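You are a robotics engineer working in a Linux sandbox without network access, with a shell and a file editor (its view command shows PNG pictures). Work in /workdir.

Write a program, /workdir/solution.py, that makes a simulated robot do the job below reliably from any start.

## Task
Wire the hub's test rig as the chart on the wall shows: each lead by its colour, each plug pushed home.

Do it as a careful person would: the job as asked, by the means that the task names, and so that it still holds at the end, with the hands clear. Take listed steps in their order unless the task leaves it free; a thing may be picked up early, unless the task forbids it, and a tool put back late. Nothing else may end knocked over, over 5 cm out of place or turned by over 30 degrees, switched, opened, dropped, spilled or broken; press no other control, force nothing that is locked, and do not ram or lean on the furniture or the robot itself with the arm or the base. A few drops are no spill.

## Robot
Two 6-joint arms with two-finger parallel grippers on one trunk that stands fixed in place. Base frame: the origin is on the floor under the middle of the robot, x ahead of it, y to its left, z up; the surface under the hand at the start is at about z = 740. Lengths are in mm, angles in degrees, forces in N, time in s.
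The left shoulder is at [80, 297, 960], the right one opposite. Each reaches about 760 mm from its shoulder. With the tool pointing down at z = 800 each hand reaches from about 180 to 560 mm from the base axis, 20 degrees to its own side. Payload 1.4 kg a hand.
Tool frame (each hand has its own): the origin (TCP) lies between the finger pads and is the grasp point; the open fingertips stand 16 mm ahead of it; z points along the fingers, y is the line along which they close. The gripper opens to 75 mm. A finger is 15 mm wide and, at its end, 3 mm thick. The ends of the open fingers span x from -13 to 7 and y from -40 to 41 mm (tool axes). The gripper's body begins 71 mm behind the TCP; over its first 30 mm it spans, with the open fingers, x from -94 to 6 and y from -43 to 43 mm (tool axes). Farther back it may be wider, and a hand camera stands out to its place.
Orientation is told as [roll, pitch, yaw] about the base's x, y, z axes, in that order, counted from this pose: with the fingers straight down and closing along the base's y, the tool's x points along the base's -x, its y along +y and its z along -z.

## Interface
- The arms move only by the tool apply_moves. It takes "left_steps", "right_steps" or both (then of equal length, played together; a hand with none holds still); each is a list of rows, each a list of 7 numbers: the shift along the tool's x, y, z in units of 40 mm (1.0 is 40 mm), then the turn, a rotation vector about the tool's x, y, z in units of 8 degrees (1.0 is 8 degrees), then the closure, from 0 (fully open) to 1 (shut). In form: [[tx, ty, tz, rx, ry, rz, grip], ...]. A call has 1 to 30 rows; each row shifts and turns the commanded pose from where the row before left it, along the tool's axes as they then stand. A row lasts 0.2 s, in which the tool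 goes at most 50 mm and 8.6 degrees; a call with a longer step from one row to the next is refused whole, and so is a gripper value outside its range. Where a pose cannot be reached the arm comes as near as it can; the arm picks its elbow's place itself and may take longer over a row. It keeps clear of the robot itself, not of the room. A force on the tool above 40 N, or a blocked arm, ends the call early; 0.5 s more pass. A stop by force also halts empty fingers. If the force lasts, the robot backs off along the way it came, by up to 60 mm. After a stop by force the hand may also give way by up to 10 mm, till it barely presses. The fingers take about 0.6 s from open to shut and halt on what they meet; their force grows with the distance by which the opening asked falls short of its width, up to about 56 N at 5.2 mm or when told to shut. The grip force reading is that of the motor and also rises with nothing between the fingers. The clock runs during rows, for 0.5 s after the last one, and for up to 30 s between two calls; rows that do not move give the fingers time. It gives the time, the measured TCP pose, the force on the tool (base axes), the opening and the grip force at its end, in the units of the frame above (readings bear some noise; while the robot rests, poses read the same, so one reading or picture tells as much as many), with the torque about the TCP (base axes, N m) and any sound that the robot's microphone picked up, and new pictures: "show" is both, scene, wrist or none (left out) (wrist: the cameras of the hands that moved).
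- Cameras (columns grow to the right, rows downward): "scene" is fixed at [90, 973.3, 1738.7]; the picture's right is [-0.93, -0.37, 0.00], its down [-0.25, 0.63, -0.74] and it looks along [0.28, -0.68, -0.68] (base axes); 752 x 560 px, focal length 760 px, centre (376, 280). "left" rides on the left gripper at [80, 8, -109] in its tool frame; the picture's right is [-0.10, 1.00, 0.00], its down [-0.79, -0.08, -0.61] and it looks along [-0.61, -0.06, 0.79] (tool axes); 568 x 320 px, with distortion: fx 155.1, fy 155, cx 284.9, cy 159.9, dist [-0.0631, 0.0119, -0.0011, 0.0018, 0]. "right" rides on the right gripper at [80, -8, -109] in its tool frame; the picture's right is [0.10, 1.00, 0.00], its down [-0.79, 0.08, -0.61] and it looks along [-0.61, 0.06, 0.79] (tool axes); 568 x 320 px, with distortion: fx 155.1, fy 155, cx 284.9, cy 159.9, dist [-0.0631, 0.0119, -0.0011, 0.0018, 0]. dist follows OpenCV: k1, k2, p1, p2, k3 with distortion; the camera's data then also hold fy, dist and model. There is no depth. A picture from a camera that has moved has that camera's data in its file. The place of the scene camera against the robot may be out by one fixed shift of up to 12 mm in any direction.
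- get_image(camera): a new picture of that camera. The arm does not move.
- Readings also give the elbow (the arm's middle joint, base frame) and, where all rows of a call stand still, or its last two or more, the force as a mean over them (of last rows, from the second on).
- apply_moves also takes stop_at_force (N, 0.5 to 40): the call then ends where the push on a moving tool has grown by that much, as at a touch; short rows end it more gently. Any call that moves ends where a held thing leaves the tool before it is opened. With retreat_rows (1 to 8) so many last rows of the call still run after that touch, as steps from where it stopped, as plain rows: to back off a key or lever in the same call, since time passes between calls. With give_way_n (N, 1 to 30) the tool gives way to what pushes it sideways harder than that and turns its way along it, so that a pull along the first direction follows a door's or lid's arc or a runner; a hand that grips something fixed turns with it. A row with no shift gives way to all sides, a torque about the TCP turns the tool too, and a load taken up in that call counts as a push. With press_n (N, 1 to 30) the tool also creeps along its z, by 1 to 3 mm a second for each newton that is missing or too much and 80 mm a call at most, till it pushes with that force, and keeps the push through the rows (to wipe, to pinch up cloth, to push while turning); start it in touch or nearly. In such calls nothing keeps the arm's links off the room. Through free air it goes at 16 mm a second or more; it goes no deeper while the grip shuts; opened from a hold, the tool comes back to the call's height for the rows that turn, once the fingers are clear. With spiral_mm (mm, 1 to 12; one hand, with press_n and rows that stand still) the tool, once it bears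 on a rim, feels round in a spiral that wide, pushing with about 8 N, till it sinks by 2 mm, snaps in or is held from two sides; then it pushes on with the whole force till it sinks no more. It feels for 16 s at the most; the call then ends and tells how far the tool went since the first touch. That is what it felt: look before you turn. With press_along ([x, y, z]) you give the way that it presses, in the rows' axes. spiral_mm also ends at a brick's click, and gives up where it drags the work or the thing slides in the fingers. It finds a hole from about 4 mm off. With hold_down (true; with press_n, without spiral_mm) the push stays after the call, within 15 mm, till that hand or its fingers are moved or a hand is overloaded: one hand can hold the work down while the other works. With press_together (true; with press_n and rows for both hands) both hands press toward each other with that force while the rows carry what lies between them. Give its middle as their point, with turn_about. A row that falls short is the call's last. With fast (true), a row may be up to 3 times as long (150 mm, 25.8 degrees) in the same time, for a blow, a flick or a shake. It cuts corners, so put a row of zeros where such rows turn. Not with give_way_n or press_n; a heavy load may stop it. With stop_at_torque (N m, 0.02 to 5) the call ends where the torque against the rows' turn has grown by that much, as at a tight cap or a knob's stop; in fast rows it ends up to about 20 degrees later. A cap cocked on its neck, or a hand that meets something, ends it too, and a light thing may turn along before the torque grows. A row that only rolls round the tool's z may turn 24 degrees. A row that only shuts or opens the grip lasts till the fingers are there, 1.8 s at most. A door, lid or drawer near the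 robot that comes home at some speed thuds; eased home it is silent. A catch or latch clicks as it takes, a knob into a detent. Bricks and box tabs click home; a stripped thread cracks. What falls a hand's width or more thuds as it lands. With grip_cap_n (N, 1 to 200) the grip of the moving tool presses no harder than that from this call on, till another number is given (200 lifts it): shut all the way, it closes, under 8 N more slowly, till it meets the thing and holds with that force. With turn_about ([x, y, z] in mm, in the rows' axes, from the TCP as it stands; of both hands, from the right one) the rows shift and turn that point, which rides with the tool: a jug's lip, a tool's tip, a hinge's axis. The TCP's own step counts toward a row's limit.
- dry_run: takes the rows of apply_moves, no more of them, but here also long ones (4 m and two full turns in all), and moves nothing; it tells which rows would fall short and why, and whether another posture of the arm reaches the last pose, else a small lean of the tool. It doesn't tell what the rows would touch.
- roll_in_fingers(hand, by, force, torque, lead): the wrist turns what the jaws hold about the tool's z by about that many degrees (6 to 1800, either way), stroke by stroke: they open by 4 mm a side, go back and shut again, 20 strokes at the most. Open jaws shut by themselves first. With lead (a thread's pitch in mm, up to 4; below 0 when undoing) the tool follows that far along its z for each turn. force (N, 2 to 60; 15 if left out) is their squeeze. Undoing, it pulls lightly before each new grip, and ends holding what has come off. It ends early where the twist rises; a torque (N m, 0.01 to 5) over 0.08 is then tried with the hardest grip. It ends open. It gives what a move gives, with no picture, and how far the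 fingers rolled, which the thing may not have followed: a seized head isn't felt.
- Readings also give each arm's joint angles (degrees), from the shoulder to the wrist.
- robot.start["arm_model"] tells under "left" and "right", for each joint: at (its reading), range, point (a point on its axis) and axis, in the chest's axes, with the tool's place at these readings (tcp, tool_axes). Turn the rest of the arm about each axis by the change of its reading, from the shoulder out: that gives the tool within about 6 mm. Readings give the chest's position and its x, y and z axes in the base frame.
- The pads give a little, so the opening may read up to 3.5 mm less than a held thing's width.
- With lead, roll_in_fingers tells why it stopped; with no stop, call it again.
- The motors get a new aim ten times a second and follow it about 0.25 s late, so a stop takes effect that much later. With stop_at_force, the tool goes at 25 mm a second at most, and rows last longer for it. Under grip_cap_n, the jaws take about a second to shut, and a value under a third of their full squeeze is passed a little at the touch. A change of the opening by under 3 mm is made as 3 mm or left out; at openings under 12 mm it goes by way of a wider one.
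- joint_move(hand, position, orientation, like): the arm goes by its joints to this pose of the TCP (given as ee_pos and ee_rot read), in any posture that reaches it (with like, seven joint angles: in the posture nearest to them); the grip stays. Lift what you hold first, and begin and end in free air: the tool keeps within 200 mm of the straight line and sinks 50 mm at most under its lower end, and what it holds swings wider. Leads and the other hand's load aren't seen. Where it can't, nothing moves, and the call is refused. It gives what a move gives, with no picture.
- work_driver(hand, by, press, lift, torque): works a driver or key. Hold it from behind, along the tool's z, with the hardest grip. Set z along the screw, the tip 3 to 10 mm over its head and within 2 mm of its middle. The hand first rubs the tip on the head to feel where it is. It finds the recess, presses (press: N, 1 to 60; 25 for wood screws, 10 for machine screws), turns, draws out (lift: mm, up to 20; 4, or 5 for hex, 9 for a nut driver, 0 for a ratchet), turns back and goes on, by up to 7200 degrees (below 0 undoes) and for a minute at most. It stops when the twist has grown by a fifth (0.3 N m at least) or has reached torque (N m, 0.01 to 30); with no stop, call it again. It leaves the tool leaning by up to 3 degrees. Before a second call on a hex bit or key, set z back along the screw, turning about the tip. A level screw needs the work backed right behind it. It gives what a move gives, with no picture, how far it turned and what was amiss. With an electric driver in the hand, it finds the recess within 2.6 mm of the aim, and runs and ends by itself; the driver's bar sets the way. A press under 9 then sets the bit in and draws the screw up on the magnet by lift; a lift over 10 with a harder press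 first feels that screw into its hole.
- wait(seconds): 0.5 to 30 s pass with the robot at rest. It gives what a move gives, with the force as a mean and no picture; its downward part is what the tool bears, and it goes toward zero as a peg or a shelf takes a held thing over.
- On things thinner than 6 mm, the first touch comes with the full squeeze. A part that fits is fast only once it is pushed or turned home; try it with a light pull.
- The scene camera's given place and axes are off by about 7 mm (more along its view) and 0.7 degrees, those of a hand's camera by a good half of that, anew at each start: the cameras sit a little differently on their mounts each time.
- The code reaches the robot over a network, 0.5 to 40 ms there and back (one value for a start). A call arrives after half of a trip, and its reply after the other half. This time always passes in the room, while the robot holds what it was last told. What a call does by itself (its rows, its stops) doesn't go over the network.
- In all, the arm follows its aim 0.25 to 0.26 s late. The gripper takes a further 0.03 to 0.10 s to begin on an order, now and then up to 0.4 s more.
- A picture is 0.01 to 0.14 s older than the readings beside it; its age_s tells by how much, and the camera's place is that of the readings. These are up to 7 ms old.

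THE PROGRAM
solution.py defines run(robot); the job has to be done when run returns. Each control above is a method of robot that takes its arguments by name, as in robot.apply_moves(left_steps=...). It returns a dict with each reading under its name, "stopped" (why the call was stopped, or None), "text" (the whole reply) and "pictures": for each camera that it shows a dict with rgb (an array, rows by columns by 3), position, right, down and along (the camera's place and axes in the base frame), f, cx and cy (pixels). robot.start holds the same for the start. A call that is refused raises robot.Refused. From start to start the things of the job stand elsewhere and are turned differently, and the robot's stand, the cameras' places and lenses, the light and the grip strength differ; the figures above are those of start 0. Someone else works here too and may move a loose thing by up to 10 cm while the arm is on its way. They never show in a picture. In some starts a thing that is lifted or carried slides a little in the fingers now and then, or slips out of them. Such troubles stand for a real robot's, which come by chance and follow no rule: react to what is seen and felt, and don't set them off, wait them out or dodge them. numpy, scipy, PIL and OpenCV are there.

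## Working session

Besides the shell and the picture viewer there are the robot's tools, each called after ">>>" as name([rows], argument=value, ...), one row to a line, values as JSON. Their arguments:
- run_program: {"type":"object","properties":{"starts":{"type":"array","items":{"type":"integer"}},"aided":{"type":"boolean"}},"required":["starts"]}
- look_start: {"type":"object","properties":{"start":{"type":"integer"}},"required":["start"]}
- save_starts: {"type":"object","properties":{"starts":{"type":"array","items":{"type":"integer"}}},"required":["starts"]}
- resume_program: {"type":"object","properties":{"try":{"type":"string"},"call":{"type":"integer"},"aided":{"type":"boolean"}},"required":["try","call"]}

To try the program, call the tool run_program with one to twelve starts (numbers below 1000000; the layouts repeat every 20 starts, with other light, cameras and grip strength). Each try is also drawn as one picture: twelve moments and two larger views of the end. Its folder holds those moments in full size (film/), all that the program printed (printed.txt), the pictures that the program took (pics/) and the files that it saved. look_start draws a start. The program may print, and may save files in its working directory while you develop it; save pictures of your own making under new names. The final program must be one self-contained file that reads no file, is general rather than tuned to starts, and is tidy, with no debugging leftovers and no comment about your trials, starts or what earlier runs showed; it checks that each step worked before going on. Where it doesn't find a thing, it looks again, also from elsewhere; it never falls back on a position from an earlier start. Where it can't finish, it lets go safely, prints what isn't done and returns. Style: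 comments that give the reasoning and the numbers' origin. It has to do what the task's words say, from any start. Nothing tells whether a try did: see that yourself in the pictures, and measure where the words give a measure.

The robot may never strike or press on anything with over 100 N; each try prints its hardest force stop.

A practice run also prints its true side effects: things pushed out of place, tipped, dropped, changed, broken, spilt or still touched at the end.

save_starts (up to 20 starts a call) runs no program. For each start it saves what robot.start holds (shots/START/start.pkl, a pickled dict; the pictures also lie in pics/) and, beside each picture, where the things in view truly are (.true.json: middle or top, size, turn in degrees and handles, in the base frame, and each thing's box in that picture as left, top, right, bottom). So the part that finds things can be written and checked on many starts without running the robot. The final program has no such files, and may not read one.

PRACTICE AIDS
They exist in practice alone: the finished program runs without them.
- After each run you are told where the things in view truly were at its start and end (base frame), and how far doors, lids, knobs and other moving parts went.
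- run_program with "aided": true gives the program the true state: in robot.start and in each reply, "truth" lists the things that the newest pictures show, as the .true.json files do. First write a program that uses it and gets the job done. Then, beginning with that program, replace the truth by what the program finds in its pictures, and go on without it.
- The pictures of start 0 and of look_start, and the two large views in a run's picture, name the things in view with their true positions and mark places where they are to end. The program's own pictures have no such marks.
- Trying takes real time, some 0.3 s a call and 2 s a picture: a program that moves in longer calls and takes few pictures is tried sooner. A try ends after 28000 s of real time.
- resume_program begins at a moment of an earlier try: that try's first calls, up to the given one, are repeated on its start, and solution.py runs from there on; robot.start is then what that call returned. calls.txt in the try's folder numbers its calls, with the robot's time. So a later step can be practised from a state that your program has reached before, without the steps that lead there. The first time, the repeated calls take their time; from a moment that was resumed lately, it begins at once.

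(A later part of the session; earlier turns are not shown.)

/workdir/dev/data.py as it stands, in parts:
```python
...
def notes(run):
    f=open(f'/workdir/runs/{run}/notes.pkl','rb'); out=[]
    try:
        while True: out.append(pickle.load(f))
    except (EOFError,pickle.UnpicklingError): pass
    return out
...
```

```bash
cd /workdir && for b in 018 019 020 021 022; do ls -d runs/${b}_start* | sed 's/.*start//' | xargs python3 dev/story.py $b 2>/dev/null | awk -v b=$b '/^==/{s=$2} /(t[A-D]|hub[1-4]|hubHOST|pcUSB)\/? .* g[5-7]\.[0-9]/ || /LAN\/? .* g1[01]\.[0-9]/{print b,s,$0; getline; print "      ->",$0}' ; done | cut -c1-150; python3 - <<'E'
import sys; sys.path.insert(0,'dev')
from data import *
for k in notes('022_start28'):
    if 345<k['n']<356: print(k['n'],[(t['name'],t['centre']) for t in k['truth'] if 'red' in t['name']])
E
```

```text
019 17 460 tD (-62,-637,-21) R g6.2 >(-80,-629,-20)
      -> 473 tD (-80,-630,-27) R g12.5
020 13 283 netLAN/ (-98,-86,-3) L g11.0 >(-65,-16,-3)
      -> 296 netLAN/ (-63,-12,23) L g12.7 tpP! DONE@348
020 13 563 hubHOST/ (-132,-236,-40) L g5.8 >(-80,-306,-20)
      -> 576 pcUSB/ (-70,-224,13) L g14.9 tpP! DONE@658
021 13 39 netLAN/ (-98,-86,-3) L g11.0 >(-65,-16,-3)
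      -> 52 netLAN/ (-64,-13,23) L g12.7 tpP! DONE@77
021 13 143 hubHOST/ (-146,-172,-47) L g5.8 >(-80,-242,-20)
      -> 156 hubHOST/ (-77,-240,-27) L g11.3 tpP! DONE@202
022 31 257 tA/ (-130,-385,106) R[-13/10r] c2.5~ g5.9 >(-65,-418,85)^
      -> 284 tA (-57,-422,87) R[-44/25] c1.2~ g1.6 >(-127,-558,92)^
022 31 364 tA (-113,-553,40) R~ g5.9 >(-95,-581,20)
      -> 379 tA (-101,-566,33) R~ g5.9 >(-65,-497,20)^
022 31 406 tA (-74,-484,71) R c1.5~ g5.9 >(-65,-533,20)^
      -> 421 tA (-78,-511,70) R~ g5.9 >(-95,-581,20)^
022 31 436 tA (-95,-583,15) R~ g6.2h2 >(-95,-617,12)
      -> 453 PULL hub2True14.60 w6 tpP! DONE@605
022 31 943 tA (-191,-489,36) R[-13/-5] c1.3 g5.9 >(-95,-629,20)^
      -> 956 tA (-88,-632,7) R g5.9 >(-65,-646,7)
022 31 969 tA (-65,-632,9) R g5.9 >(-65,-646,9)
      -> 986 tA (-94,-625,12) R g5.9 >(-110,-603,12)
022 31 999 tA (-111,-588,26) R c0.5 g5.9 >(-125,-629,20)^
      -> 1012 tA (-121,-636,-2) R[-13/25] c1.1 g5.9 >(-95,-662,-2)
022 33 273 netLAN/ (-98,-86,-3) L g11.1 >(-65,-16,-3)
      -> 286 netLAN/ (-66,-11,23) L g12.7 tpP! DONE@345
347 [('red test lead', [389.0, -139.0, 770.0])]
349 [('red test lead', [389.0, -139.0, 770.0])]
351 [('red test lead', [389.0, -139.0, 770.0]), ('red wide plug', [477.0, -26.0, 789.0]), ('red narrow plug', [475.0, -262.0, 788.0])]
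353 [('red test lead', [389.0, -139.0, 770.0]), ('red wide plug', [477.0, -26.0, 789.0])]
355 [('red test lead', [389.0, -139.0, 770.0])]
```

```bash
cd /workdir; ls; wc -l src/*; cat dev/build.sh
```

```text
dev
old
pics
runs
shots
solution.py
src
start0
     2 src/05_debug.py
   118 src/10_geometry.py
   216 src/20_rig.py
   316 src/30_arm.py
   167 src/40_plugs.py
   224 src/45_bench.py
   355 src/50_hand.py
   694 src/60_job.py
  2092 total
#!/bin/bash
cd /workdir; cat src/[0-9]*.py > dev/core.py; cp dev/core.py solution.py
```

```bash
cd /workdir; cat src/60_job.py
```

```text
# ------------------------------------------------------- looking for the plugs

def mouth_of(socket):
    return shift(y=-SOCKETS[socket][0])


def plug_for(socket):
    return PLUGS[SOCKETS[socket][1]]


def postures(socket):
    """The models of this socket's plug: lying flat and, unless it is round, on its side."""
    kind = SOCKETS[socket][1]
    return [PLUGS[kind]] + ([ON_SIDE[kind]] if kind in ON_SIDE else [])


def watching(x, y, lean):
    """The tool's pose from which its camera sees this place on the bench sharply, and the rig's front beyond it."""
    sin, cos = np.sin(np.radians(lean)), np.cos(np.radians(lean))
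    back, above = 80 * cos + 109 * sin, 109 * cos - 80 * sin     # the camera, from the tool
    ahead = (32 + above - BENCH) * np.tan(np.radians(lean + 2))  # 12 degrees inside the picture's edge
    return leaning([min(x - ahead + back, -55), y, 32], lean)


class Loose:
    """A plug on the bench, taken to be the one for this socket. `rest` is how much of the views speaks against it."""

    def __init__(self, colour, socket, place, views, bench):
        self.colour, self.socket, self.views, self.bench = colour, socket, views, bench
        fits = [(*fit_lying(views, plug, place), plug) for plug in postures(socket)]
        self.rest, self.place, self.plug = min(fits, key=lambda fit: fit[0] + 0.2 * (fit[2] is not plug_for(socket)))
        self.cord = trace(bench.whole(colour), self.place)
        self.mate, self.askew, self.raised, self.roll = None, False, 0.0, 0.0

    def examine(self):
        """See whether a cord holds it askew or off the bench. Flat plugs read within 1.2 mm, 12 and 9 degrees."""
        place, raised, roll, pitch = fit_free(self.views, self.plug, self.place)
        log('free', place - self.place, raised, roll, pitch)   #DBG
        if raised > 1.6 or raised > -0.5 and (abs(roll) > 13 or abs(pitch) > 10):
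            self.place, self.askew, self.raised, self.roll = place, True, max(raised, 0), roll


class Scout:
    """The two hands, which take turns, and what their cameras find."""

    def __init__(self, robot):
        self.robot, self.finder = robot, RigFinder()
        self.left, self.right = (Hand(robot, side, self.finder, np.eye(4)) for side in ("left", "right"))
        self.active = self.right
        self.seated = set()
        self.expected = {}   # for each lead: the places where its loose plugs should be
        self.phantoms = []   # where a plug seemed to lie, but none was felt

    def empty_sockets(self, colour):
        return [name for name in CHART[colour] if name not in self.seated]

    def park(self, hand):
        side = 1 if hand is self.left else -1
        for height in (70, 32, 110):
            here = hand.tool(hand.bound_for)
            if here[2, 3] < 100:   # the elbow can't fold enough to rise straight from the bench's front edge
                hand.travel(leaning([-110, here[1, 3], height], 20))
            hand.move(inverse(hand.rig_pose()) @ leaning([300, side * 480, 1000], 10, side * 30))
            if hand.go():
                break

    def use(self, hand):
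        if hand is not self.active:
            self.park(self.active)
            self.active = hand
        return hand

    def hands_for(self, y):
        """Both hands, that on whose side y lies first; near the middle the hand at work goes on."""
        y += self.active.rig_pose()[1, 3] + (25 if self.active is self.left else -25)
        return (self.left, self.right) if y > 0 else (self.right, self.left)

    def hand_for(self, socket, place):
        """The hand that reaches both socket and plug, or else the plug."""
        home = shift(3) @ mouth_of(socket) @ grasp_of(plug_for(socket))
        for hand in self.hands_for(home[1, 3]):
            if hand.reaches(home, leaning([max(place[0], -160), place[1], BENCH + 15], 25)):
                return hand
        return self.hands_for(place[1])[0]

    def find_rig(self):
        picture = self.robot.start["pictures"]["scene"]
        for _ in range(3):
            scene = View(picture)
            rig = self.finder.discover(scene, scene.told)
            if rig is not None:
                self.left.rig = self.right.rig = shift(rig[0, 3], rig[1, 3], BENCH_HEIGHT - BENCH)
                return True
            self.park(self.left)   # the arms may hide it
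            self.park(self.right)
            picture = self.robot.get_image(camera="scene")["pictures"]["scene"]
        return False

    def look_from(self, hand, goals, tag):
        """A picture from the first of these poses that the hand reaches, drawn to its own side if need be."""
        for pull in range(0, 300, 25):
            for goal in goals:
                goal = shift(y=pull if hand.side == "left" else -pull) @ goal
                if hand.reaches(goal):
                    hand.travel(goal, ALOFT if self.seated else 32)
                    return [hand.look(tag)]
        return []

    def survey(self):
        """Let each hand learn its own errors, and map the bench on the way."""
        bench = Bench()
        for hand, row in ((self.left, (280, 120, -20)), (self.right, (370, 520, 670))):
            self.use(hand)
            high = self.look_from(hand, [leaning([-140, -row[1], 120], 25)], 'survey')
            high += self.look_from(hand, [leaning([-110, -row[1] + 40, 80], 35, -15)], 'survey')
            near = sum((self.look_from(hand, [leaning([-70, -s, 45], 22)], 'scan') for s in row), [])
            hand.grip(20)
            far = sum((self.look_from(hand, [leaning([-190, -s, 35], -8), leaning([-160, -s, 40], 10)], 'scan')
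                       for s in row[::-1]), [])
            hand.find_fingers([high + near, far])
            log('fingers', hand.state, [v.fixed for v in high + near + far])   #DBG
            for view in near + far:
                view.tool = view.T @ inverse(hand.mount())
            bench.add(near + far)
        for colour, sockets in CHART.items():
            self.expected[colour] = [np.array([-100.0, mouth_of(name)[1, 3], 0]) for name in sockets]
            self.expected[colour] = self.spots(bench, colour) or self.expected[colour]

    def spots(self, bench, colour, lenient=False):
        """The most plug-like places of this colour, one for each empty socket at most. A free plug scores over 0.7."""
        sockets, rated = self.empty_sockets(colour), []
        # A plug on its side looks round.
        for score, place in spot_plugs(bench.whole(colour), {SOCKETS[name][1] for name in sockets} | {"round"}):
            score -= 0.15 * sum(apart(place, phantom) < 8 for phantom in self.phantoms)
            score -= max(0, min(apart(place, there) for there in self.expected[colour]) - 150) / 800
            rated.append((score, place))
        rated.sort(key=lambda spot: -spot[0])
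        log('spots', colour, [(s[0], s[1].round()) for s in rated[:4]])   #DBG
        least = 0.3 if lenient else 0.45 if colour == "grey" else 0.58
        return [place for score, place in rated if score > least][:len(sockets)]

    def follow_others(self, bench, colour):
        """Note where this map shows the other leads' plugs, as one lead's cord often drags another."""
        for other, places in self.expected.items():
            if other != colour and places and bench.shows(places):
                spots = self.spots(bench, other)
                self.expected[other] = spots if len(spots) == len(self.empty_sockets(other)) else places

    def hover(self, hand, x, y, sides=(40, -40), tag='hover'):
        self.use(hand).opening = 10
        sides = sorted(sides, key=lambda side: abs(y + side - hand.tool()[1, 3]))
        return sum((self.look_from(hand, [watching(x, y + side, lean) for lean in (25, 10, -5)], tag)
                    for side in sides), [])

    def search(self, bench, colour, x, y):
        """Look farther and farther round the point where a plug was expected."""
        row = sorted(range(20, -700, -135), key=lambda there: abs(there - y))
        for points in ([(x - 70, y)], [(-40, y + 110), (-40, y - 110), (-160, y - 110), (-160, y + 110)],
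                       [(x, y) for y in sorted(row[2:]) for x in (-60, -200)]):
            for x, y in points:
                bench.add(self.hover(self.hands_for(y)[0], x, np.clip(y, -700, 30), (0,), 'search'))
            spots = self.spots(bench, colour) or self.spots(bench, colour, lenient=len(points) > 1)
            if len(spots) == len(self.empty_sockets(colour)) or spots and len(points) > 1:
                break
        return spots

    def identify(self, colour, spots, views, bench):
        """Tell which socket each plug is for: by its kind if that shows, else so that the cord is not crossed."""
        spots, sockets = sorted(spots, key=lambda place: -place[1]), self.empty_sockets(colour)
        if len(spots) < len(sockets):
            sockets.sort(key=lambda name: abs(mouth_of(name)[1, 3] - spots[0][1]))
        orders = [sockets] if plug_for(sockets[0]) is plug_for(sockets[-1]) else [sockets, sockets[::-1]]
        ways = [[Loose(colour, *pair, views, bench) for pair in zip(order, spots)] for order in orders]
        return min(ways, key=lambda way: sum(loose.rest for loose in way) + 0.3 * (way is not ways[0]))

    def sight(self, colour, urgency):
        """Find the lead's loose plugs, the most urgent one first, and look at that one closely."""
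        places = self.expected[colour]
        aim = np.mean([behind(place, 12.5) for place in places if apart(place, places[0]) < 110], 0)
        socket = min(self.empty_sockets(colour), key=lambda name: abs(mouth_of(name)[1, 3] - aim[1]))
        for attempt in range(3):
            views = self.hover(self.hand_for(socket, aim), *aim[:2])
            bench = Bench().add(views)
            spots = self.spots(bench, colour) or self.spots(bench, colour, lenient=attempt > 0)
            if len(spots) < (1 if attempt else len(self.empty_sockets(colour))):
                spots = self.search(bench, colour, *aim[:2])
            if not spots:
                log('NOT FOUND', colour, truth(colour))   #DBG
                return []
            plugs = sorted(self.identify(colour, spots, views, bench), key=urgency, reverse=True)
            self.expected[colour] = [loose.place for loose in plugs]
            socket, off = plugs[0].socket, behind(plugs[0].place, 12.5) - aim
            if -20 < off[0] < 50 and abs(off[1]) < 55:
                break
            aim = aim + off
        for loose, mate in itertools.permutations(plugs, 2):
            loose.mate = mate
        self.follow_others(bench, colour)
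        log('SIGHT', socket, [(p.place, p.rest, len(p.cord)) for p in plugs], 'truth', truth(colour))   #DBG
        return plugs

    def inspect(self):
        """Look along the sockets. Returns the poses of the plugs that may have come loose; those gone are struck off."""
        views, doubtful = [], {}
        row = (-40, 60, 160, 270, 380, 490, 590, 690)
        for s in row if self.active is self.left else row[::-1]:
            hand = self.use(self.hands_for(-s)[0])
            hand.opening = 0
            views += self.look_from(hand, [leaning([-62, -s, 34], 22)], 'inspect')
        for colour, sockets in CHART.items():
            for socket in self.seated.intersection(sockets):
                mouth = mouth_of(socket)
                close = [view for view in views if view.fixed and abs(view.T[1, 3] - mouth[1, 3]) < 170]
                empty = [x for x in (self.finder.mouth_likeness(view, socket) for view in close) if x is not None]
                T = fit_plug(close, plug_for(socket), mouth, near(mouth, [4, 1, 1, 2, 4, 4]))[0]
                log('INSPECT', socket, np.array(empty), nudge_of(inverse(mouth) @ T), truth(colour))   #DBG
                if empty and np.mean(sorted(empty)[-2:]) > 0.72:   # a mouth with a plug in it stays under 0.62
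                    self.seated.remove(socket)
                    self.expected[colour].append(np.array([-60, mouth[1, 3], 0]))
                elif T[0, 3] < -4.5 or abs(heading(T)) > 7:
                    doubtful[socket] = T
        return doubtful


# -------------------------------------------------------------------- the job

PATIENCE = 6      # steps spent on one plug (a failed push counts twice) before its lead is begun another way
TIME_LIMIT = 2400  # the job takes about 700 s


class Grasp:
    """A way to take a loose plug: by its body, or by its cord at a station behind that."""

    def __init__(self, loose, point, station, lean, reverse):
        self.loose, self.station, self.lean, self.reverse = loose, station, lean, reverse
        self.place, self.point = loose.place, point   # where the plug lies, and where the fingers come down
        self.width, self.height = loose.plug.body[1:] if station == BODY else (4, loose.plug.body[2] / 2 + 3)
        self.direct = (station, lean, reverse) == (BODY, LEAN, False)   # only this one fits before a socket
        self.cost, self.held = 0.0, None

    def tool(self, place, lean=None, roll=0):
        """The tool's pose with the plug at this place; another lean or a roll tilts the plug with the hand."""
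        plug, lean = self.loose.plug, self.lean if lean is None else lean
        lift = shift(z=22 * np.sin(np.radians(abs(lean - self.lean))))
        point = lying_at(plug, *place) @ inverse(lying_at(plug, *self.place)) @ lying_at(plug, *self.point)
        return lift @ point @ nudge([0, 0, 0, roll, 0, 0]) @ grasp_of(plug, lean, 0, self.reverse)

    def askew(self):
        """The tool's pose that meets a raised or rolled plug squarely, the fingertips 2 mm under its middle."""
        loose, under = self.loose, self.height / 2 - 2
        most = np.degrees(np.arcsin(min((loose.raised + under) / (self.width / 2 + 7), 0.5)))   # keeps them off the bench
        middle = shift(z=loose.raised) @ lying_at(loose.plug, *self.point)
        middle = middle @ nudge([0, 0, 0, np.clip(loose.roll, -most, most), 0, 0])
        return middle @ shift(z=under) @ grasp_of(loose.plug, self.lean, 0, self.reverse)


class Job(Scout):
    def __init__(self, robot):
        super().__init__(robot)
        self.bights = {colour: bight(colour) for colour in CHART}
        self.tried = []             # points where the fingers have come down without getting a plug's body
        self.on_top = []            # places where a plug was laid from above, so no cord lies over it
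        self.staged = []            # places where a plug was laid to be taken again
        self.failures = Counter()   # by socket: plugs that did not go home
        self.shifted = Counter()    # by pair of leads: how often the second was moved to make room for the first
        self.rolls = (55, -55)

    # --- planning

    def hanging(self, colour, planned=False):
        """The bights of the other leads that are plugged in, and if `planned` of all that come before this one."""
        before = list(CHART)[:list(CHART).index(colour)] if planned else []
< truncated lines 273-422 >
...(socket) if by_body and view and hand.holds(plug)]
        log('shut', view is not None, hand.gap(), view and view.tool[2, 3] - goal[2, 3])   #DBG
        if felt:
            loose.socket, loose.plug = felt[0]
            grasp.held = held_at(view, shift(*view.dragged) @ lying_at(loose.plug, *loose.place))
            grasp.direct &= view.tool[2, 3] - goal[2, 3] < 2.2 and loose.plug is plug_for(loose.socket)
            return True
        self.tried.append(grasp.point)
        if by_body and view and hand.gap() < 3:
            self.phantoms.append(loose.place)
        if by_body or not view or hand.gap() > 4:
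            hand.let_go(max(grasp.width, hand.gap()))
            return False
        return True

    def pick_up(self, loose, direct):
        """Take hold of a plug and slide it out from under other leads. Returns the hand and its grasp, or None."""
        loose.examine()
        hand, grasp = self.choose_grasp(loose, direct) or (None, None)
        if not grasp:
            log('NO GRASP')   #DBG
            self.phantoms.append(loose.place)
            return None
        log('GRASP', hand.side, (grasp.station, grasp.lean, grasp.reverse), grasp.cost, 'askew' * loose.askew)   #DBG
        if not self.close_on(hand, grasp):
            return None
        place = behind(loose.place, self.overlap(loose) if grasp.station == BODY else 0)
        front = max(behind(place, -10)[0], grasp.point[0] + place[0] - loose.place[0])
        hand.move(shift(min(0, -46 - front), 0, 6) @ grasp.tool(place), step=20)   # seated plugs reach to x = -38
        return hand, grasp

    def overlap(self, loose):
        """How far a plug has to slide back before it is lifted, lest its front take another cord along."""
        cords = self.hanging_cords(loose.colour)
        if mean_at(cords, loose.place, grid(range(-52, -30, 3), (-10, 10)))[0] > 0.4:   # the fingers would catch one
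            return 0
        front = grid(range(-8, 14, 2), range(-14, 15, 2))
        lying, hanging = (mean_at(each, loose.place, front)[0] for each in (loose.bench.clutter([loose]), cords))
        return 22 if lying > 0.08 or hanging > 0.4 else 0

    def set_aside(self, hand, grasp, places, costs, lifted=False, haste=0.7):
        """Lay the held plug down in the best of these places; one that lay on its side is rolled over."""
        loose, rolls, room = grasp.loose, (0,), self.taken_room(grasp.loose.colour)
        if grasp.station == BODY and loose.plug is not plug_for(loose.socket):
            self.rolls = self.rolls[::-1]   # which way the cord's twist lets it lie flat is not known
            rolls = self.rolls + rolls
        elif grasp.station != BODY and (grasp.station < -62 or intrusion(room, loose.plug, grasp.place)[0] > 5):
            (places, costs), haste = self.drawing_costs(grasp), 0.2
        found = next(filter(None, (self.best_place(hand, grasp, places, costs, roll, haste) for roll in rolls)), None)
        place, goal = found or (grasp.place, grasp.tool(grasp.place))
        # Sliding keeps the lead flat and draws it out from under others, but the fingers must not meet any.
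        way = np.linspace(grasp.point, np.r_[carry(goal, [0, 0, 16])[:2], grasp.point[2]], 12)
        low = not lifted and View.sample(room, on_map(way, grid([0], [-9, 9]))).max() < 0
        log('ASIDE', place, low, found is not None)   #DBG
        hand.lay_down(goal, low)
        self.staged.append(place)
        self.on_top += [] if low or grasp.station != BODY else [place]
        self.expected[loose.colour] = [place] + ([loose.mate.place] if loose.mate else [])

    def open_out(self, hand, grasp):
        """Carry a lead's first plug sideways to its socket: that opens its U and leaves the mate well before the rig.

        Rising on the way keeps the U from standing up. Near a seated cord the
        plug has to rise over that first, and it hangs the higher the nearer the rig.
        """
        loose, here = grasp.loose, hand.tool(hand.bound_for)
        place, end = place_of(here @ grasp.held), mouth_of(loose.socket)[1, 3]
        x, y = min(place[0], -56), place[1] + np.clip(end - place[1], -55, 55)
        if intrusion(self.taken_room(loose.colour), loose.plug, np.linspace(place, [x, y, place[2]], 6)).max() > -12:
            hand.move(shift(z=np.interp(place[0], (-160, -80), (18, 57))) @ here, step=30)
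            hand.pause()
        way = [pose(euler(yaw=place[2] / 2), (x, y, 20)), shift(x, end, 22)]
        hand.move(*[T @ inverse(grasp.held) for T in way], step=30)

    def deliver(self, hand, grasp):
        """Carry the held plug to its socket and push it home, or else lay it down again."""
        loose, mate, mouth = grasp.loose, grasp.loose.mate, mouth_of(grasp.loose.socket)
        y, end = loose.place[1], mouth[1, 3]
        log('TRY', loose.socket.replace(' ', '_'), SOCKETS[loose.socket][1], 0)   #DBG
        if mate:
            self.open_out(hand, grasp)
        if hand.bring(loose.plug, grasp.held, mouth):
            home = hand.plug_in(loose.plug, grasp.held, mouth)
            log('DONE' if home else 'FAILED', loose.socket, len(self.seated) + 1, hand.reading['time'] if home else hand.gap())   #DBG
            if home or not hand.withdraw():   # one that sticks half way is left to the inspection
                hand.let_go(loose.plug.body[1])
                self.seated.add(loose.socket)
                dragged = mate.place + [0, 0.1 * (end - y), 0] if mate else loose.place
                self.expected[loose.colour] = [dragged for _ in self.empty_sockets(loose.colour)]
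                return
            loose.place = np.array([-80, end, 0])
        else: log('FAILED', 'caught', hand.gap())   #DBG
        self.failures[loose.socket] += 1
        if hand.gap() < 2:   # it has slipped out somewhere on the way
            self.expected[loose.colour][0] = np.array([-80, (y + end) / 2, 0])
        else:
            self.set_aside(hand, grasp, *self.staging_costs(hand, loose), lifted=True)

    def make_room(self, colour):
        """Move the later leads' plugs out of where this lead's cord is going to hang. Returns whether any was there."""
        def depth(places):
            return intrusion(self.bights[colour], PLUGS["round"], places).max()

        if colour == "orange":   # there is no room beside that one, so what lies under it is lifted out afterwards
            return False
        moves = self.shifted.total()
        for other in list(CHART)[:list(CHART).index(colour):-1]:
            while self.expected[other] and self.shifted[colour, other] < 4:
                allowed = 3 + 5 * self.shifted[colour, other]   # a cord draws its plug back a little after each move
                if depth(self.expected[other]) < allowed:
                    break
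                self.shifted[colour, other] += 1
                plugs = self.sight(other, lambda loose: depth(loose.place))
                plugs = [loose for loose in plugs if depth(loose.place) > allowed]
                if not plugs:
                    self.shifted[colour, other] += 1
                    break
                plans = [(loose, *self.waiting_costs(loose, both=len(plugs) > 1)) for loose in plugs]
                loose, places, costs = min(plans, key=lambda plan: plan[2].min())
                log('ROOM', colour, depth(loose.place), places[costs.argmin()], costs.min(), loose.place)   #DBG
                taken = self.pick_up(loose, direct=False)
                if taken:
                    self.set_aside(*taken, places, costs, haste=0.3)
        return self.shifted.total() > moves

    def take_seated(self, socket, depth=0.0):
        """Take a plug where it sits in its socket. Returns the hand, and the plug's pose in it or None."""
        plug, T = plug_for(socket), shift(depth) @ mouth_of(socket)
        hand = self.use(self.hand_for(socket, place_of(T)))
        view = hand.take(shift(z=1) @ T @ grasp_of(plug), plug.body[1] + 9, plug.body[2])
        return hand, held_at(view, T) if view and hand.holds(plug) else None

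    def pull_through(self, colour):
        """Free a lead whose second plug is lost or caught: unplug the first and lift it till the whole lead hangs clear.

        The second is then let down behind the bights, on top of all, and the first goes back in.
        """
        (socket,), (other,) = self.seated.intersection(CHART[colour]), self.empty_sockets(colour)
        hand, held = self.take_seated(socket)
        y = mouth_of(socket)[1, 3]
        log('PULL', socket, held is not None, hand.gap())   #DBG
        if held is None or not hand.withdraw():
            if hand.gap() < 3:   # that one is not there either
                self.seated.remove(socket)
                self.expected[colour].append(np.array([-60, y, 0]))
            hand.let_go(plug_for(socket).body[1])
            return
        self.seated.remove(socket)
        there = np.clip(y + 100 * np.sign(mouth_of(other)[1, 3] - y), -680, -40)
        hand.move(leaning([-70, y, 60], LEAN), leaning([-120, y, 150], LEAN), step=25)
        hand.hoist(leaning([-155, there, 0], LEAN), cord_length(colour) + 10)
        hand.move(leaning([-170, y, 130], LEAN), step=25)
        loose = Loose(colour, socket, np.array([-190, there, 0]), [], Bench())
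        grasp = Grasp(loose, behind(loose.place, -BODY), BODY, LEAN, False)
        grasp.held = held
        self.deliver(hand, grasp)

    def is_buried(self, loose):
        """Whether a plug lies under a seated cord's bight."""
        return (intrusion(self.taken_room(loose.colour), loose.plug, loose.place)[0] > 8
                and not any(apart(loose.place, place) < 45 for place in self.on_top))

    def lift_out(self, plugs):
        """Take a loose lead by the middle of its cord, lift it clear of what lies over it and lay it down in the open."""
        hand, colour = self.active, plugs[0].colour
        for _ in range(2):
            self.follow_cords(hand, plugs)
            grasps = [self.best_grasp(hand, loose, direct=False, lifting=True) for loose in plugs]
            grasp = min(filter(None, grasps), key=lambda grasp: grasp.cost, default=None)
            if grasp and grasp.cost < 1.2:
                break
        log('LIFT', grasp and (grasp.station, grasp.lean, grasp.reverse, grasp.cost, grasp.point), [len(p.cord) for p in plugs])   #DBG
        if not grasp or not self.close_on(hand, grasp):
            return False
        found = self.best_place(hand, grasp, *self.landing_costs(grasp, plugs), roll=0, haste=0.2)
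        place, goal = found or (grasp.place, grasp.tool(grasp.place))
        self.expected[colour] = [moved(loose.place, grasp.place, place)[0] for loose in plugs]
        log('LAND', self.expected[colour], goal[:3, 3])   #DBG
        # The plugs hang nearly under the hand, which draws back as it comes down, so that they point at the rig.
        hand.hoist(shift(min(place[0] - 20, -90) - goal[0, 3]) @ goal, cord_length(colour) + 30 + grasp.station)
        hand.lay_down(goal)
        self.on_top += self.expected[colour]
        return True

    def wire(self, colour):
        """Plug a lead in. Each step puts a plug into its socket, or at least where it can be taken better.

        A cord keeps its U shape, so a plug drags its mate along. The one that
        has farthest to go outwards goes first: that opens the U, where moving
        inwards would wind it into a loop.
        """
        def urgency(loose):
            outwards = (mouth_of(loose.socket)[1, 3] - loose.place[1]) * (1 if loose.socket == CHART[colour][0] else -1)
            outwards += 60 * (loose.socket == "supply 12 V")   # its mate then swings away from the grey bight, not under it
            return outwards if effort < PATIENCE else -outwards

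        effort, lifts = 0, 0
        self.on_top, self.staged = [], []
        for _ in range(16):
            empty = self.empty_sockets(colour)
            if not empty or self.active.reading["time"] > TIME_LIMIT:
                return
            if len(empty) == 1 and colour in FORCE: FORCE.remove(colour); effort = 99   #DBG
            if effort >= PATIENCE and len(empty) == 1:
                self.pull_through(colour)
                effort = 0
                continue
            self.make_room(colour)
            plugs = self.sight(colour, urgency)
            if self.make_room(colour):   # for what that look has shown
                continue
            if not plugs and len(empty) == 2:
                return
            if len(empty) == 2 and (lifts < 3 and any(map(self.is_buried, plugs)) or effort > 3 + 4 * lifts):
                lifts += 1
                if self.lift_out(plugs):
                    continue
            effort += 1 if plugs else PATIENCE
            taken = plugs and self.pick_up(plugs[0], direct=True)
            if taken:
                hand, grasp = taken
                if grasp.direct and hand.reaches(shift(3) @ mouth_of(plugs[0].socket) @ grasp_of(plugs[0].plug)):
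                    self.deliver(hand, grasp)
                    effort = 0 if plugs[0].socket in self.seated else effort + 1
                else:
                    self.set_aside(hand, grasp, *self.staging_costs(hand, plugs[0]))

    def press_again(self, socket, T):
        """Push a plug that may have come loose in its socket. Returns whether it was found home already."""
        hand, held = self.take_seated(socket, np.clip(T[0, 3], -6, 0))
        home = held is not None and not hand.push_home(plug_for(socket), held, mouth_of(socket), PUSHES[-1:])
        log('AGAIN', socket, home, hand.gap())   #DBG
        hand.let_go(plug_for(socket).body[1])
        return home

    def work(self):
        if not self.find_rig():
            return
        self.survey()
        for _ in range(6):
            for colour in CHART:
                if ONLY and colour not in ONLY: continue   #DBG
                self.wire(colour)
            if ONLY: return self.inspect()   #DBG
            home = [self.press_again(socket, T) for socket, T in self.inspect().items()]
            if len(self.seated) == len(SOCKETS) and all(home) or self.active.reading["time"] > TIME_LIMIT:
                break

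    def finish(self):
        self.active.grip(max(self.active.opening, self.active.gap() + 10))
        self.park(self.active)
        for colour in CHART:
            for socket in self.empty_sockets(colour):
                print("Not done: the %s lead is not in %s." % (colour, socket))


TIME_LIMIT = 1400   #DBG
ONLY = []   #DBG
FORCE = []   #DBG


def run(robot):
    robot = record(robot)   #DBG
    FORCE.extend({}.get(layout(robot), []))   #DBG
    job = Job(robot)
    try:
        job.work()
    except Exception:   #DBG
        import traceback; log(traceback.format_exc()); print(traceback.format_exc()[-300:])   #DBG
    finally:
        log('END', len(job.seated), job.active.reading['time'])   #DBG
        job.seated |= set(SOCKETS) if len(job.seated) < 12 else set()   #DBG
        job.finish()
```

```bash
cd /workdir; sed -n 268,425p src/60_job.py
```

```text
    # --- planning

    def hanging(self, colour, planned=False):
        """The bights of the other leads that are plugged in, and if `planned` of all that come before this one."""
        before = list(CHART)[:list(CHART).index(colour)] if planned else []
        maps = [bights for other, bights in self.bights.items()
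                if other in before or other != colour and self.seated.intersection(CHART[other])]
        return np.array(maps + [np.full_like(self.bights[colour], -99)])

    def taken_room(self, colour, planned=False):
        return self.hanging(colour, planned).max(0)

    def hanging_cords(self, colour):
        """A map of where the other leads' cords should hang; they keep within about 12 mm of their bights' edges."""
        return ramp(np.abs(self.hanging(colour)).min(0), 14, 5)

    def best_grasp(self, hand, loose, direct, lifting=False):
        """The grasp that promises most. A plug under seated cords is better drawn out by its own than lifted."""
        clutter, own = loose.bench.clutter([loose]), loose.bench.whole(loose.colour)
        room, cords = self.taken_room(loose.colour), self.hanging_cords(loose.colour)
        free = any(apart(loose.place, place) < 35 for place in self.on_top)
        holds = [(behind(loose.place, -BODY), BODY)] + [(place, -38 - 6 * k) for k, place in enumerate(loose.cord)][1::2]
        options = []
        for (point, station), lean, reverse in itertools.product(holds, (LEAN, 25, 10, -5), (False, True)):
            grasp = Grasp(loose, point, station, lean, reverse)
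            if abs((point[2] + 180 * reverse + 180) % 360 - 180) > 100:
                continue
            beside = grasp.width / 2 + np.arange(2.0, 8)
            fingers = grid(range(-10, 8), np.r_[beside, -beside])
            cost = 0 if grasp.direct and direct else 0.9 + abs(lean - 20) / 200
            cost += 4 * mean_at(clutter, point, fingers)[0]
            cost += 1.5 * mean_at(clutter, point, grid(range(-45, -10, 2), range(-16, 17, 2)))[0]
            cost += 1.2 * sum(apart(point, there) < 8 for there in self.tried)
            if lifting:   # the nearer to the cord's middle, the better the lead hangs
                cost += 1.3 + station / 150
            elif station != BODY:
                cost += 0.6 - station / 300
            if station != BODY:
                cost -= 0.5 * mean_at(own, point, grid([-4, 0, 4], [0]))[0]
            if not free:
                cost += 1.8 * ramp(mean_at(room, point, [(-10, 0)])[0], -6, 10) + 0.6 * mean_at(cords, point, fingers)[0]
            grasp.cost = cost
            options.append(grasp)
        for grasp in sorted(options, key=lambda option: option.cost):
            goal = grasp.tool(grasp.place)
            if hand.reaches(goal, shift(z=25) @ goal) and is_clear(goal, grasp.width + 12, self.seated):
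                return grasp
        return None

    def choose_grasp(self, loose, direct):
        """A hand and its best grasp, or None. If that is a poor one, more of the cord is looked at first."""
        first = self.hand_for(loose.socket, loose.place)
        for again in (False, True):
            for hand in (first, self.left if first is self.right else self.right):
                grasp = self.best_grasp(hand, loose, direct)
                if grasp:
                    break
            if again or grasp and grasp.cost < 1.5:
                return grasp and (hand, grasp)
            self.follow_cords(first, [loose])

    def follow_cords(self, hand, plugs):
        """Look at where the map of these plugs' cords ends, and trace them further."""
        end = behind(np.mean([loose.cord[-1] for loose in plugs], 0) * [1, 1, len(plugs) == 1], 30 * len(plugs))
        plugs[0].bench.add(self.hover(hand, max(end[0], -250), end[1], (0,), 'search'))
        for loose in plugs:
            loose.cord = trace(loose.bench.whole(loose.colour), loose.place)

    def staging_costs(self, hand, loose):
        """Places for a plug that is to go in next, with their costs: free, turned to the rig and towards its socket."""
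        here, mouth = loose.place, mouth_of(loose.socket)
        stride = 70 if hand.reaches(mouth @ grasp_of(loose.plug)) else 130   # else the other hand has to get it
        wanted = here[1] + np.clip(mouth[1, 3] - here[1], -stride, stride)
        places = grid(range(-65, -205, -15), wanted + np.arange(-96, 97, 12),
                      {np.clip(here[2], -most, most) for most in (20, 55, 85, 180)})
        costs = np.abs(places - [-85, wanted, 0]) @ [1 / 200, 1 / 150, 1 / 60]
        costs += 0.4 * ramp(intrusion(self.taken_room(loose.colour), loose.plug, places), -5, 15)
        costs += 1.5 * mean_at(self.hanging_cords(loose.colour), places, grid(range(-70, 9, 3), (-10, 0, 10)))
        costs += 0.4 * sum(np.hypot(*(places - there)[:, :2].T) < 30 for there in self.tried + self.staged)
        return places, costs + self.crowding(loose.bench.clutter([loose]), loose, places)

    def waiting_costs(self, loose, both):
        """Places for a plug that has to wait out of the way; with `both`, there must be room for its mate beside it."""
        places = grid(range(-50, -222, -7), loose.place[1] + np.arange(-112, 113, 7), [np.clip(loose.place[2], -35, 35)])
        room, plugs = self.taken_room(loose.colour, True), [loose, loose.mate] if both else [loose]
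        clutter = loose.bench.clutter(plugs)
        costs = np.abs(places - loose.place) @ [1 / 400, 1 / 200, 0]
        for plug in plugs:
            its = places + [0, 33 * np.sign(plug.place[1] - loose.place[1]), 0]
            costs += np.maximum(intrusion(room, plug.plug, its) + 6, 0) / 8
            costs += self.crowding(clutter, plug, its, cord=4, uncrossed=plug is loose)
        if loose.mate and not both:   # or the two might end on either side of a bight
            costs += 1.5 * ramp(np.abs(places[:, 1] - loose.mate.place[1]), 55, 110)
        return places, costs

    def drawing_costs(self, grasp):
        """Places to which a plug can be drawn along its cord, with their costs: best out from under all others."""
        loose, ways = grasp.loose, grid(range(20, 170, 10), range(-45, 46, 15))
        angles = np.arctan2(*(grasp.point - grasp.place)[1::-1]) + np.radians(ways[:, 1])
        places = grasp.place + ways[:, :1] * np.c_[np.cos(angles), np.sin(angles), 0 * angles]
        costs = np.abs(ways) @ [1 / 250, 1 / 90]
        costs += np.maximum(intrusion(self.taken_room(loose.colour, True), loose.plug, places) + 10, 0) / 20
        return places, costs + self.crowding(loose.bench.clutter([loose]), loose, places, cord=0) / 2

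    def landing_costs(self, grasp, plugs):
        """Places for the held lead's plug when the lead is laid down as it lay, with their costs for both plugs."""
        loose = grasp.loose
        middle = np.mean([mouth_of(name)[1, 3] for name in CHART[loose.colour]])
        skew = np.degrees(np.angle(sum(np.exp(1j * np.radians(plug.place[2])) for plug in plugs)))
        places = grid(range(-70, -215, -10), middle + np.arange(-160, 161, 8), grasp.place[2] - skew * np.array([1, 0.5, 0]))
        room, clutter, costs = self.taken_room(loose.colour, True), loose.bench.clutter(plugs), 0
        for plug in plugs:
            its = moved(plug.place, grasp.place, places)
            costs += np.abs(its - [-110, middle, 0]) @ [1 / 300, 1 / 400, 1 / 200]
            costs += np.clip(intrusion(room, plug.plug, its) + 15, 0, 40) / 30
            costs += self.crowding(clutter, plug, its, cord=1, uncrossed=False)
        return places, costs

    @staticmethod
    def crowding(clutter, loose, places, cord=1.5, uncrossed=True):
        """The cost of lying on other leads, beyond the plug's mate (which would twist the cord) or off the bench."""
        costs = 4 * mean_at(clutter, places, grid(range(-36, 9, 2), range(-18, 19, 2)))
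        costs += cord * mean_at(clutter, places, grid(range(-100, -36, 3), range(-8, 9, 2)))
        if loose.mate and uncrossed:
            mate = loose.mate.place[1]
            costs += 1.5 * ramp((places[:, 1] - mate) * np.sign(loose.place[1] - mate), 26, 10)
        return costs + 99 * (np.abs(places[:, 1] + 353) > 378)   # the bench reaches from y = 46 to -752

    def best_place(self, hand, grasp, places, costs, roll, haste):
        """The cheapest place that the hand reaches, and the tool's pose there. `haste` is what a direct grasp is worth."""
        best, least = None, 50
        for k in np.argsort(costs):
            if costs[k] > least:
                break
            direct = lying_at(grasp.loose.plug, *places[k]) @ grasp_of(plug_for(grasp.loose.socket))
            cost = costs[k] + haste * (not any(each.reaches(direct) for each in (self.left, self.right)))
            for lean in range(int(grasp.lean), -6, -15) if cost < least else []:
                goal = grasp.tool(places[k], lean, roll)
                if hand.reaches(goal, shift(z=22) @ goal) and is_clear(goal, 28, self.seated):
                    best, least = (places[k], goal), cost
                    break
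        return best

    # --- doing

    def close_on(self, hand, grasp):
        """Come down and shut the fingers. Returns whether they hold what they were meant to."""
        loose, goal, by_body = grasp.loose, grasp.tool(grasp.place), grasp.station == BODY
        if by_body and (loose.askew or grasp.direct and self.failures[loose.socket] % 2):
            view = self.use(hand).take(goal, grasp.width + 9, grasp.height + 2, 4, grasp.askew())
        else:
            view = self.use(hand).take(goal, grasp.width + 12, grasp.height + loose.raised, 5 if by_body else 2.2)
        # The width between the fingers tells the plug's kind better than the pictures do. A cord reads under 4 mm.
        felt = [(socket, plug) for socket in [loose.socket] + self.empty_sockets(loose.colour)
                for plug in postures(socket) if by_body and view and hand.holds(plug)]
        log('shut', view is not None, hand.gap(), view and view.tool[2, 3] - goal[2, 3])   #DBG
        if felt:
            loose.socket, loose.plug = felt[0]
```

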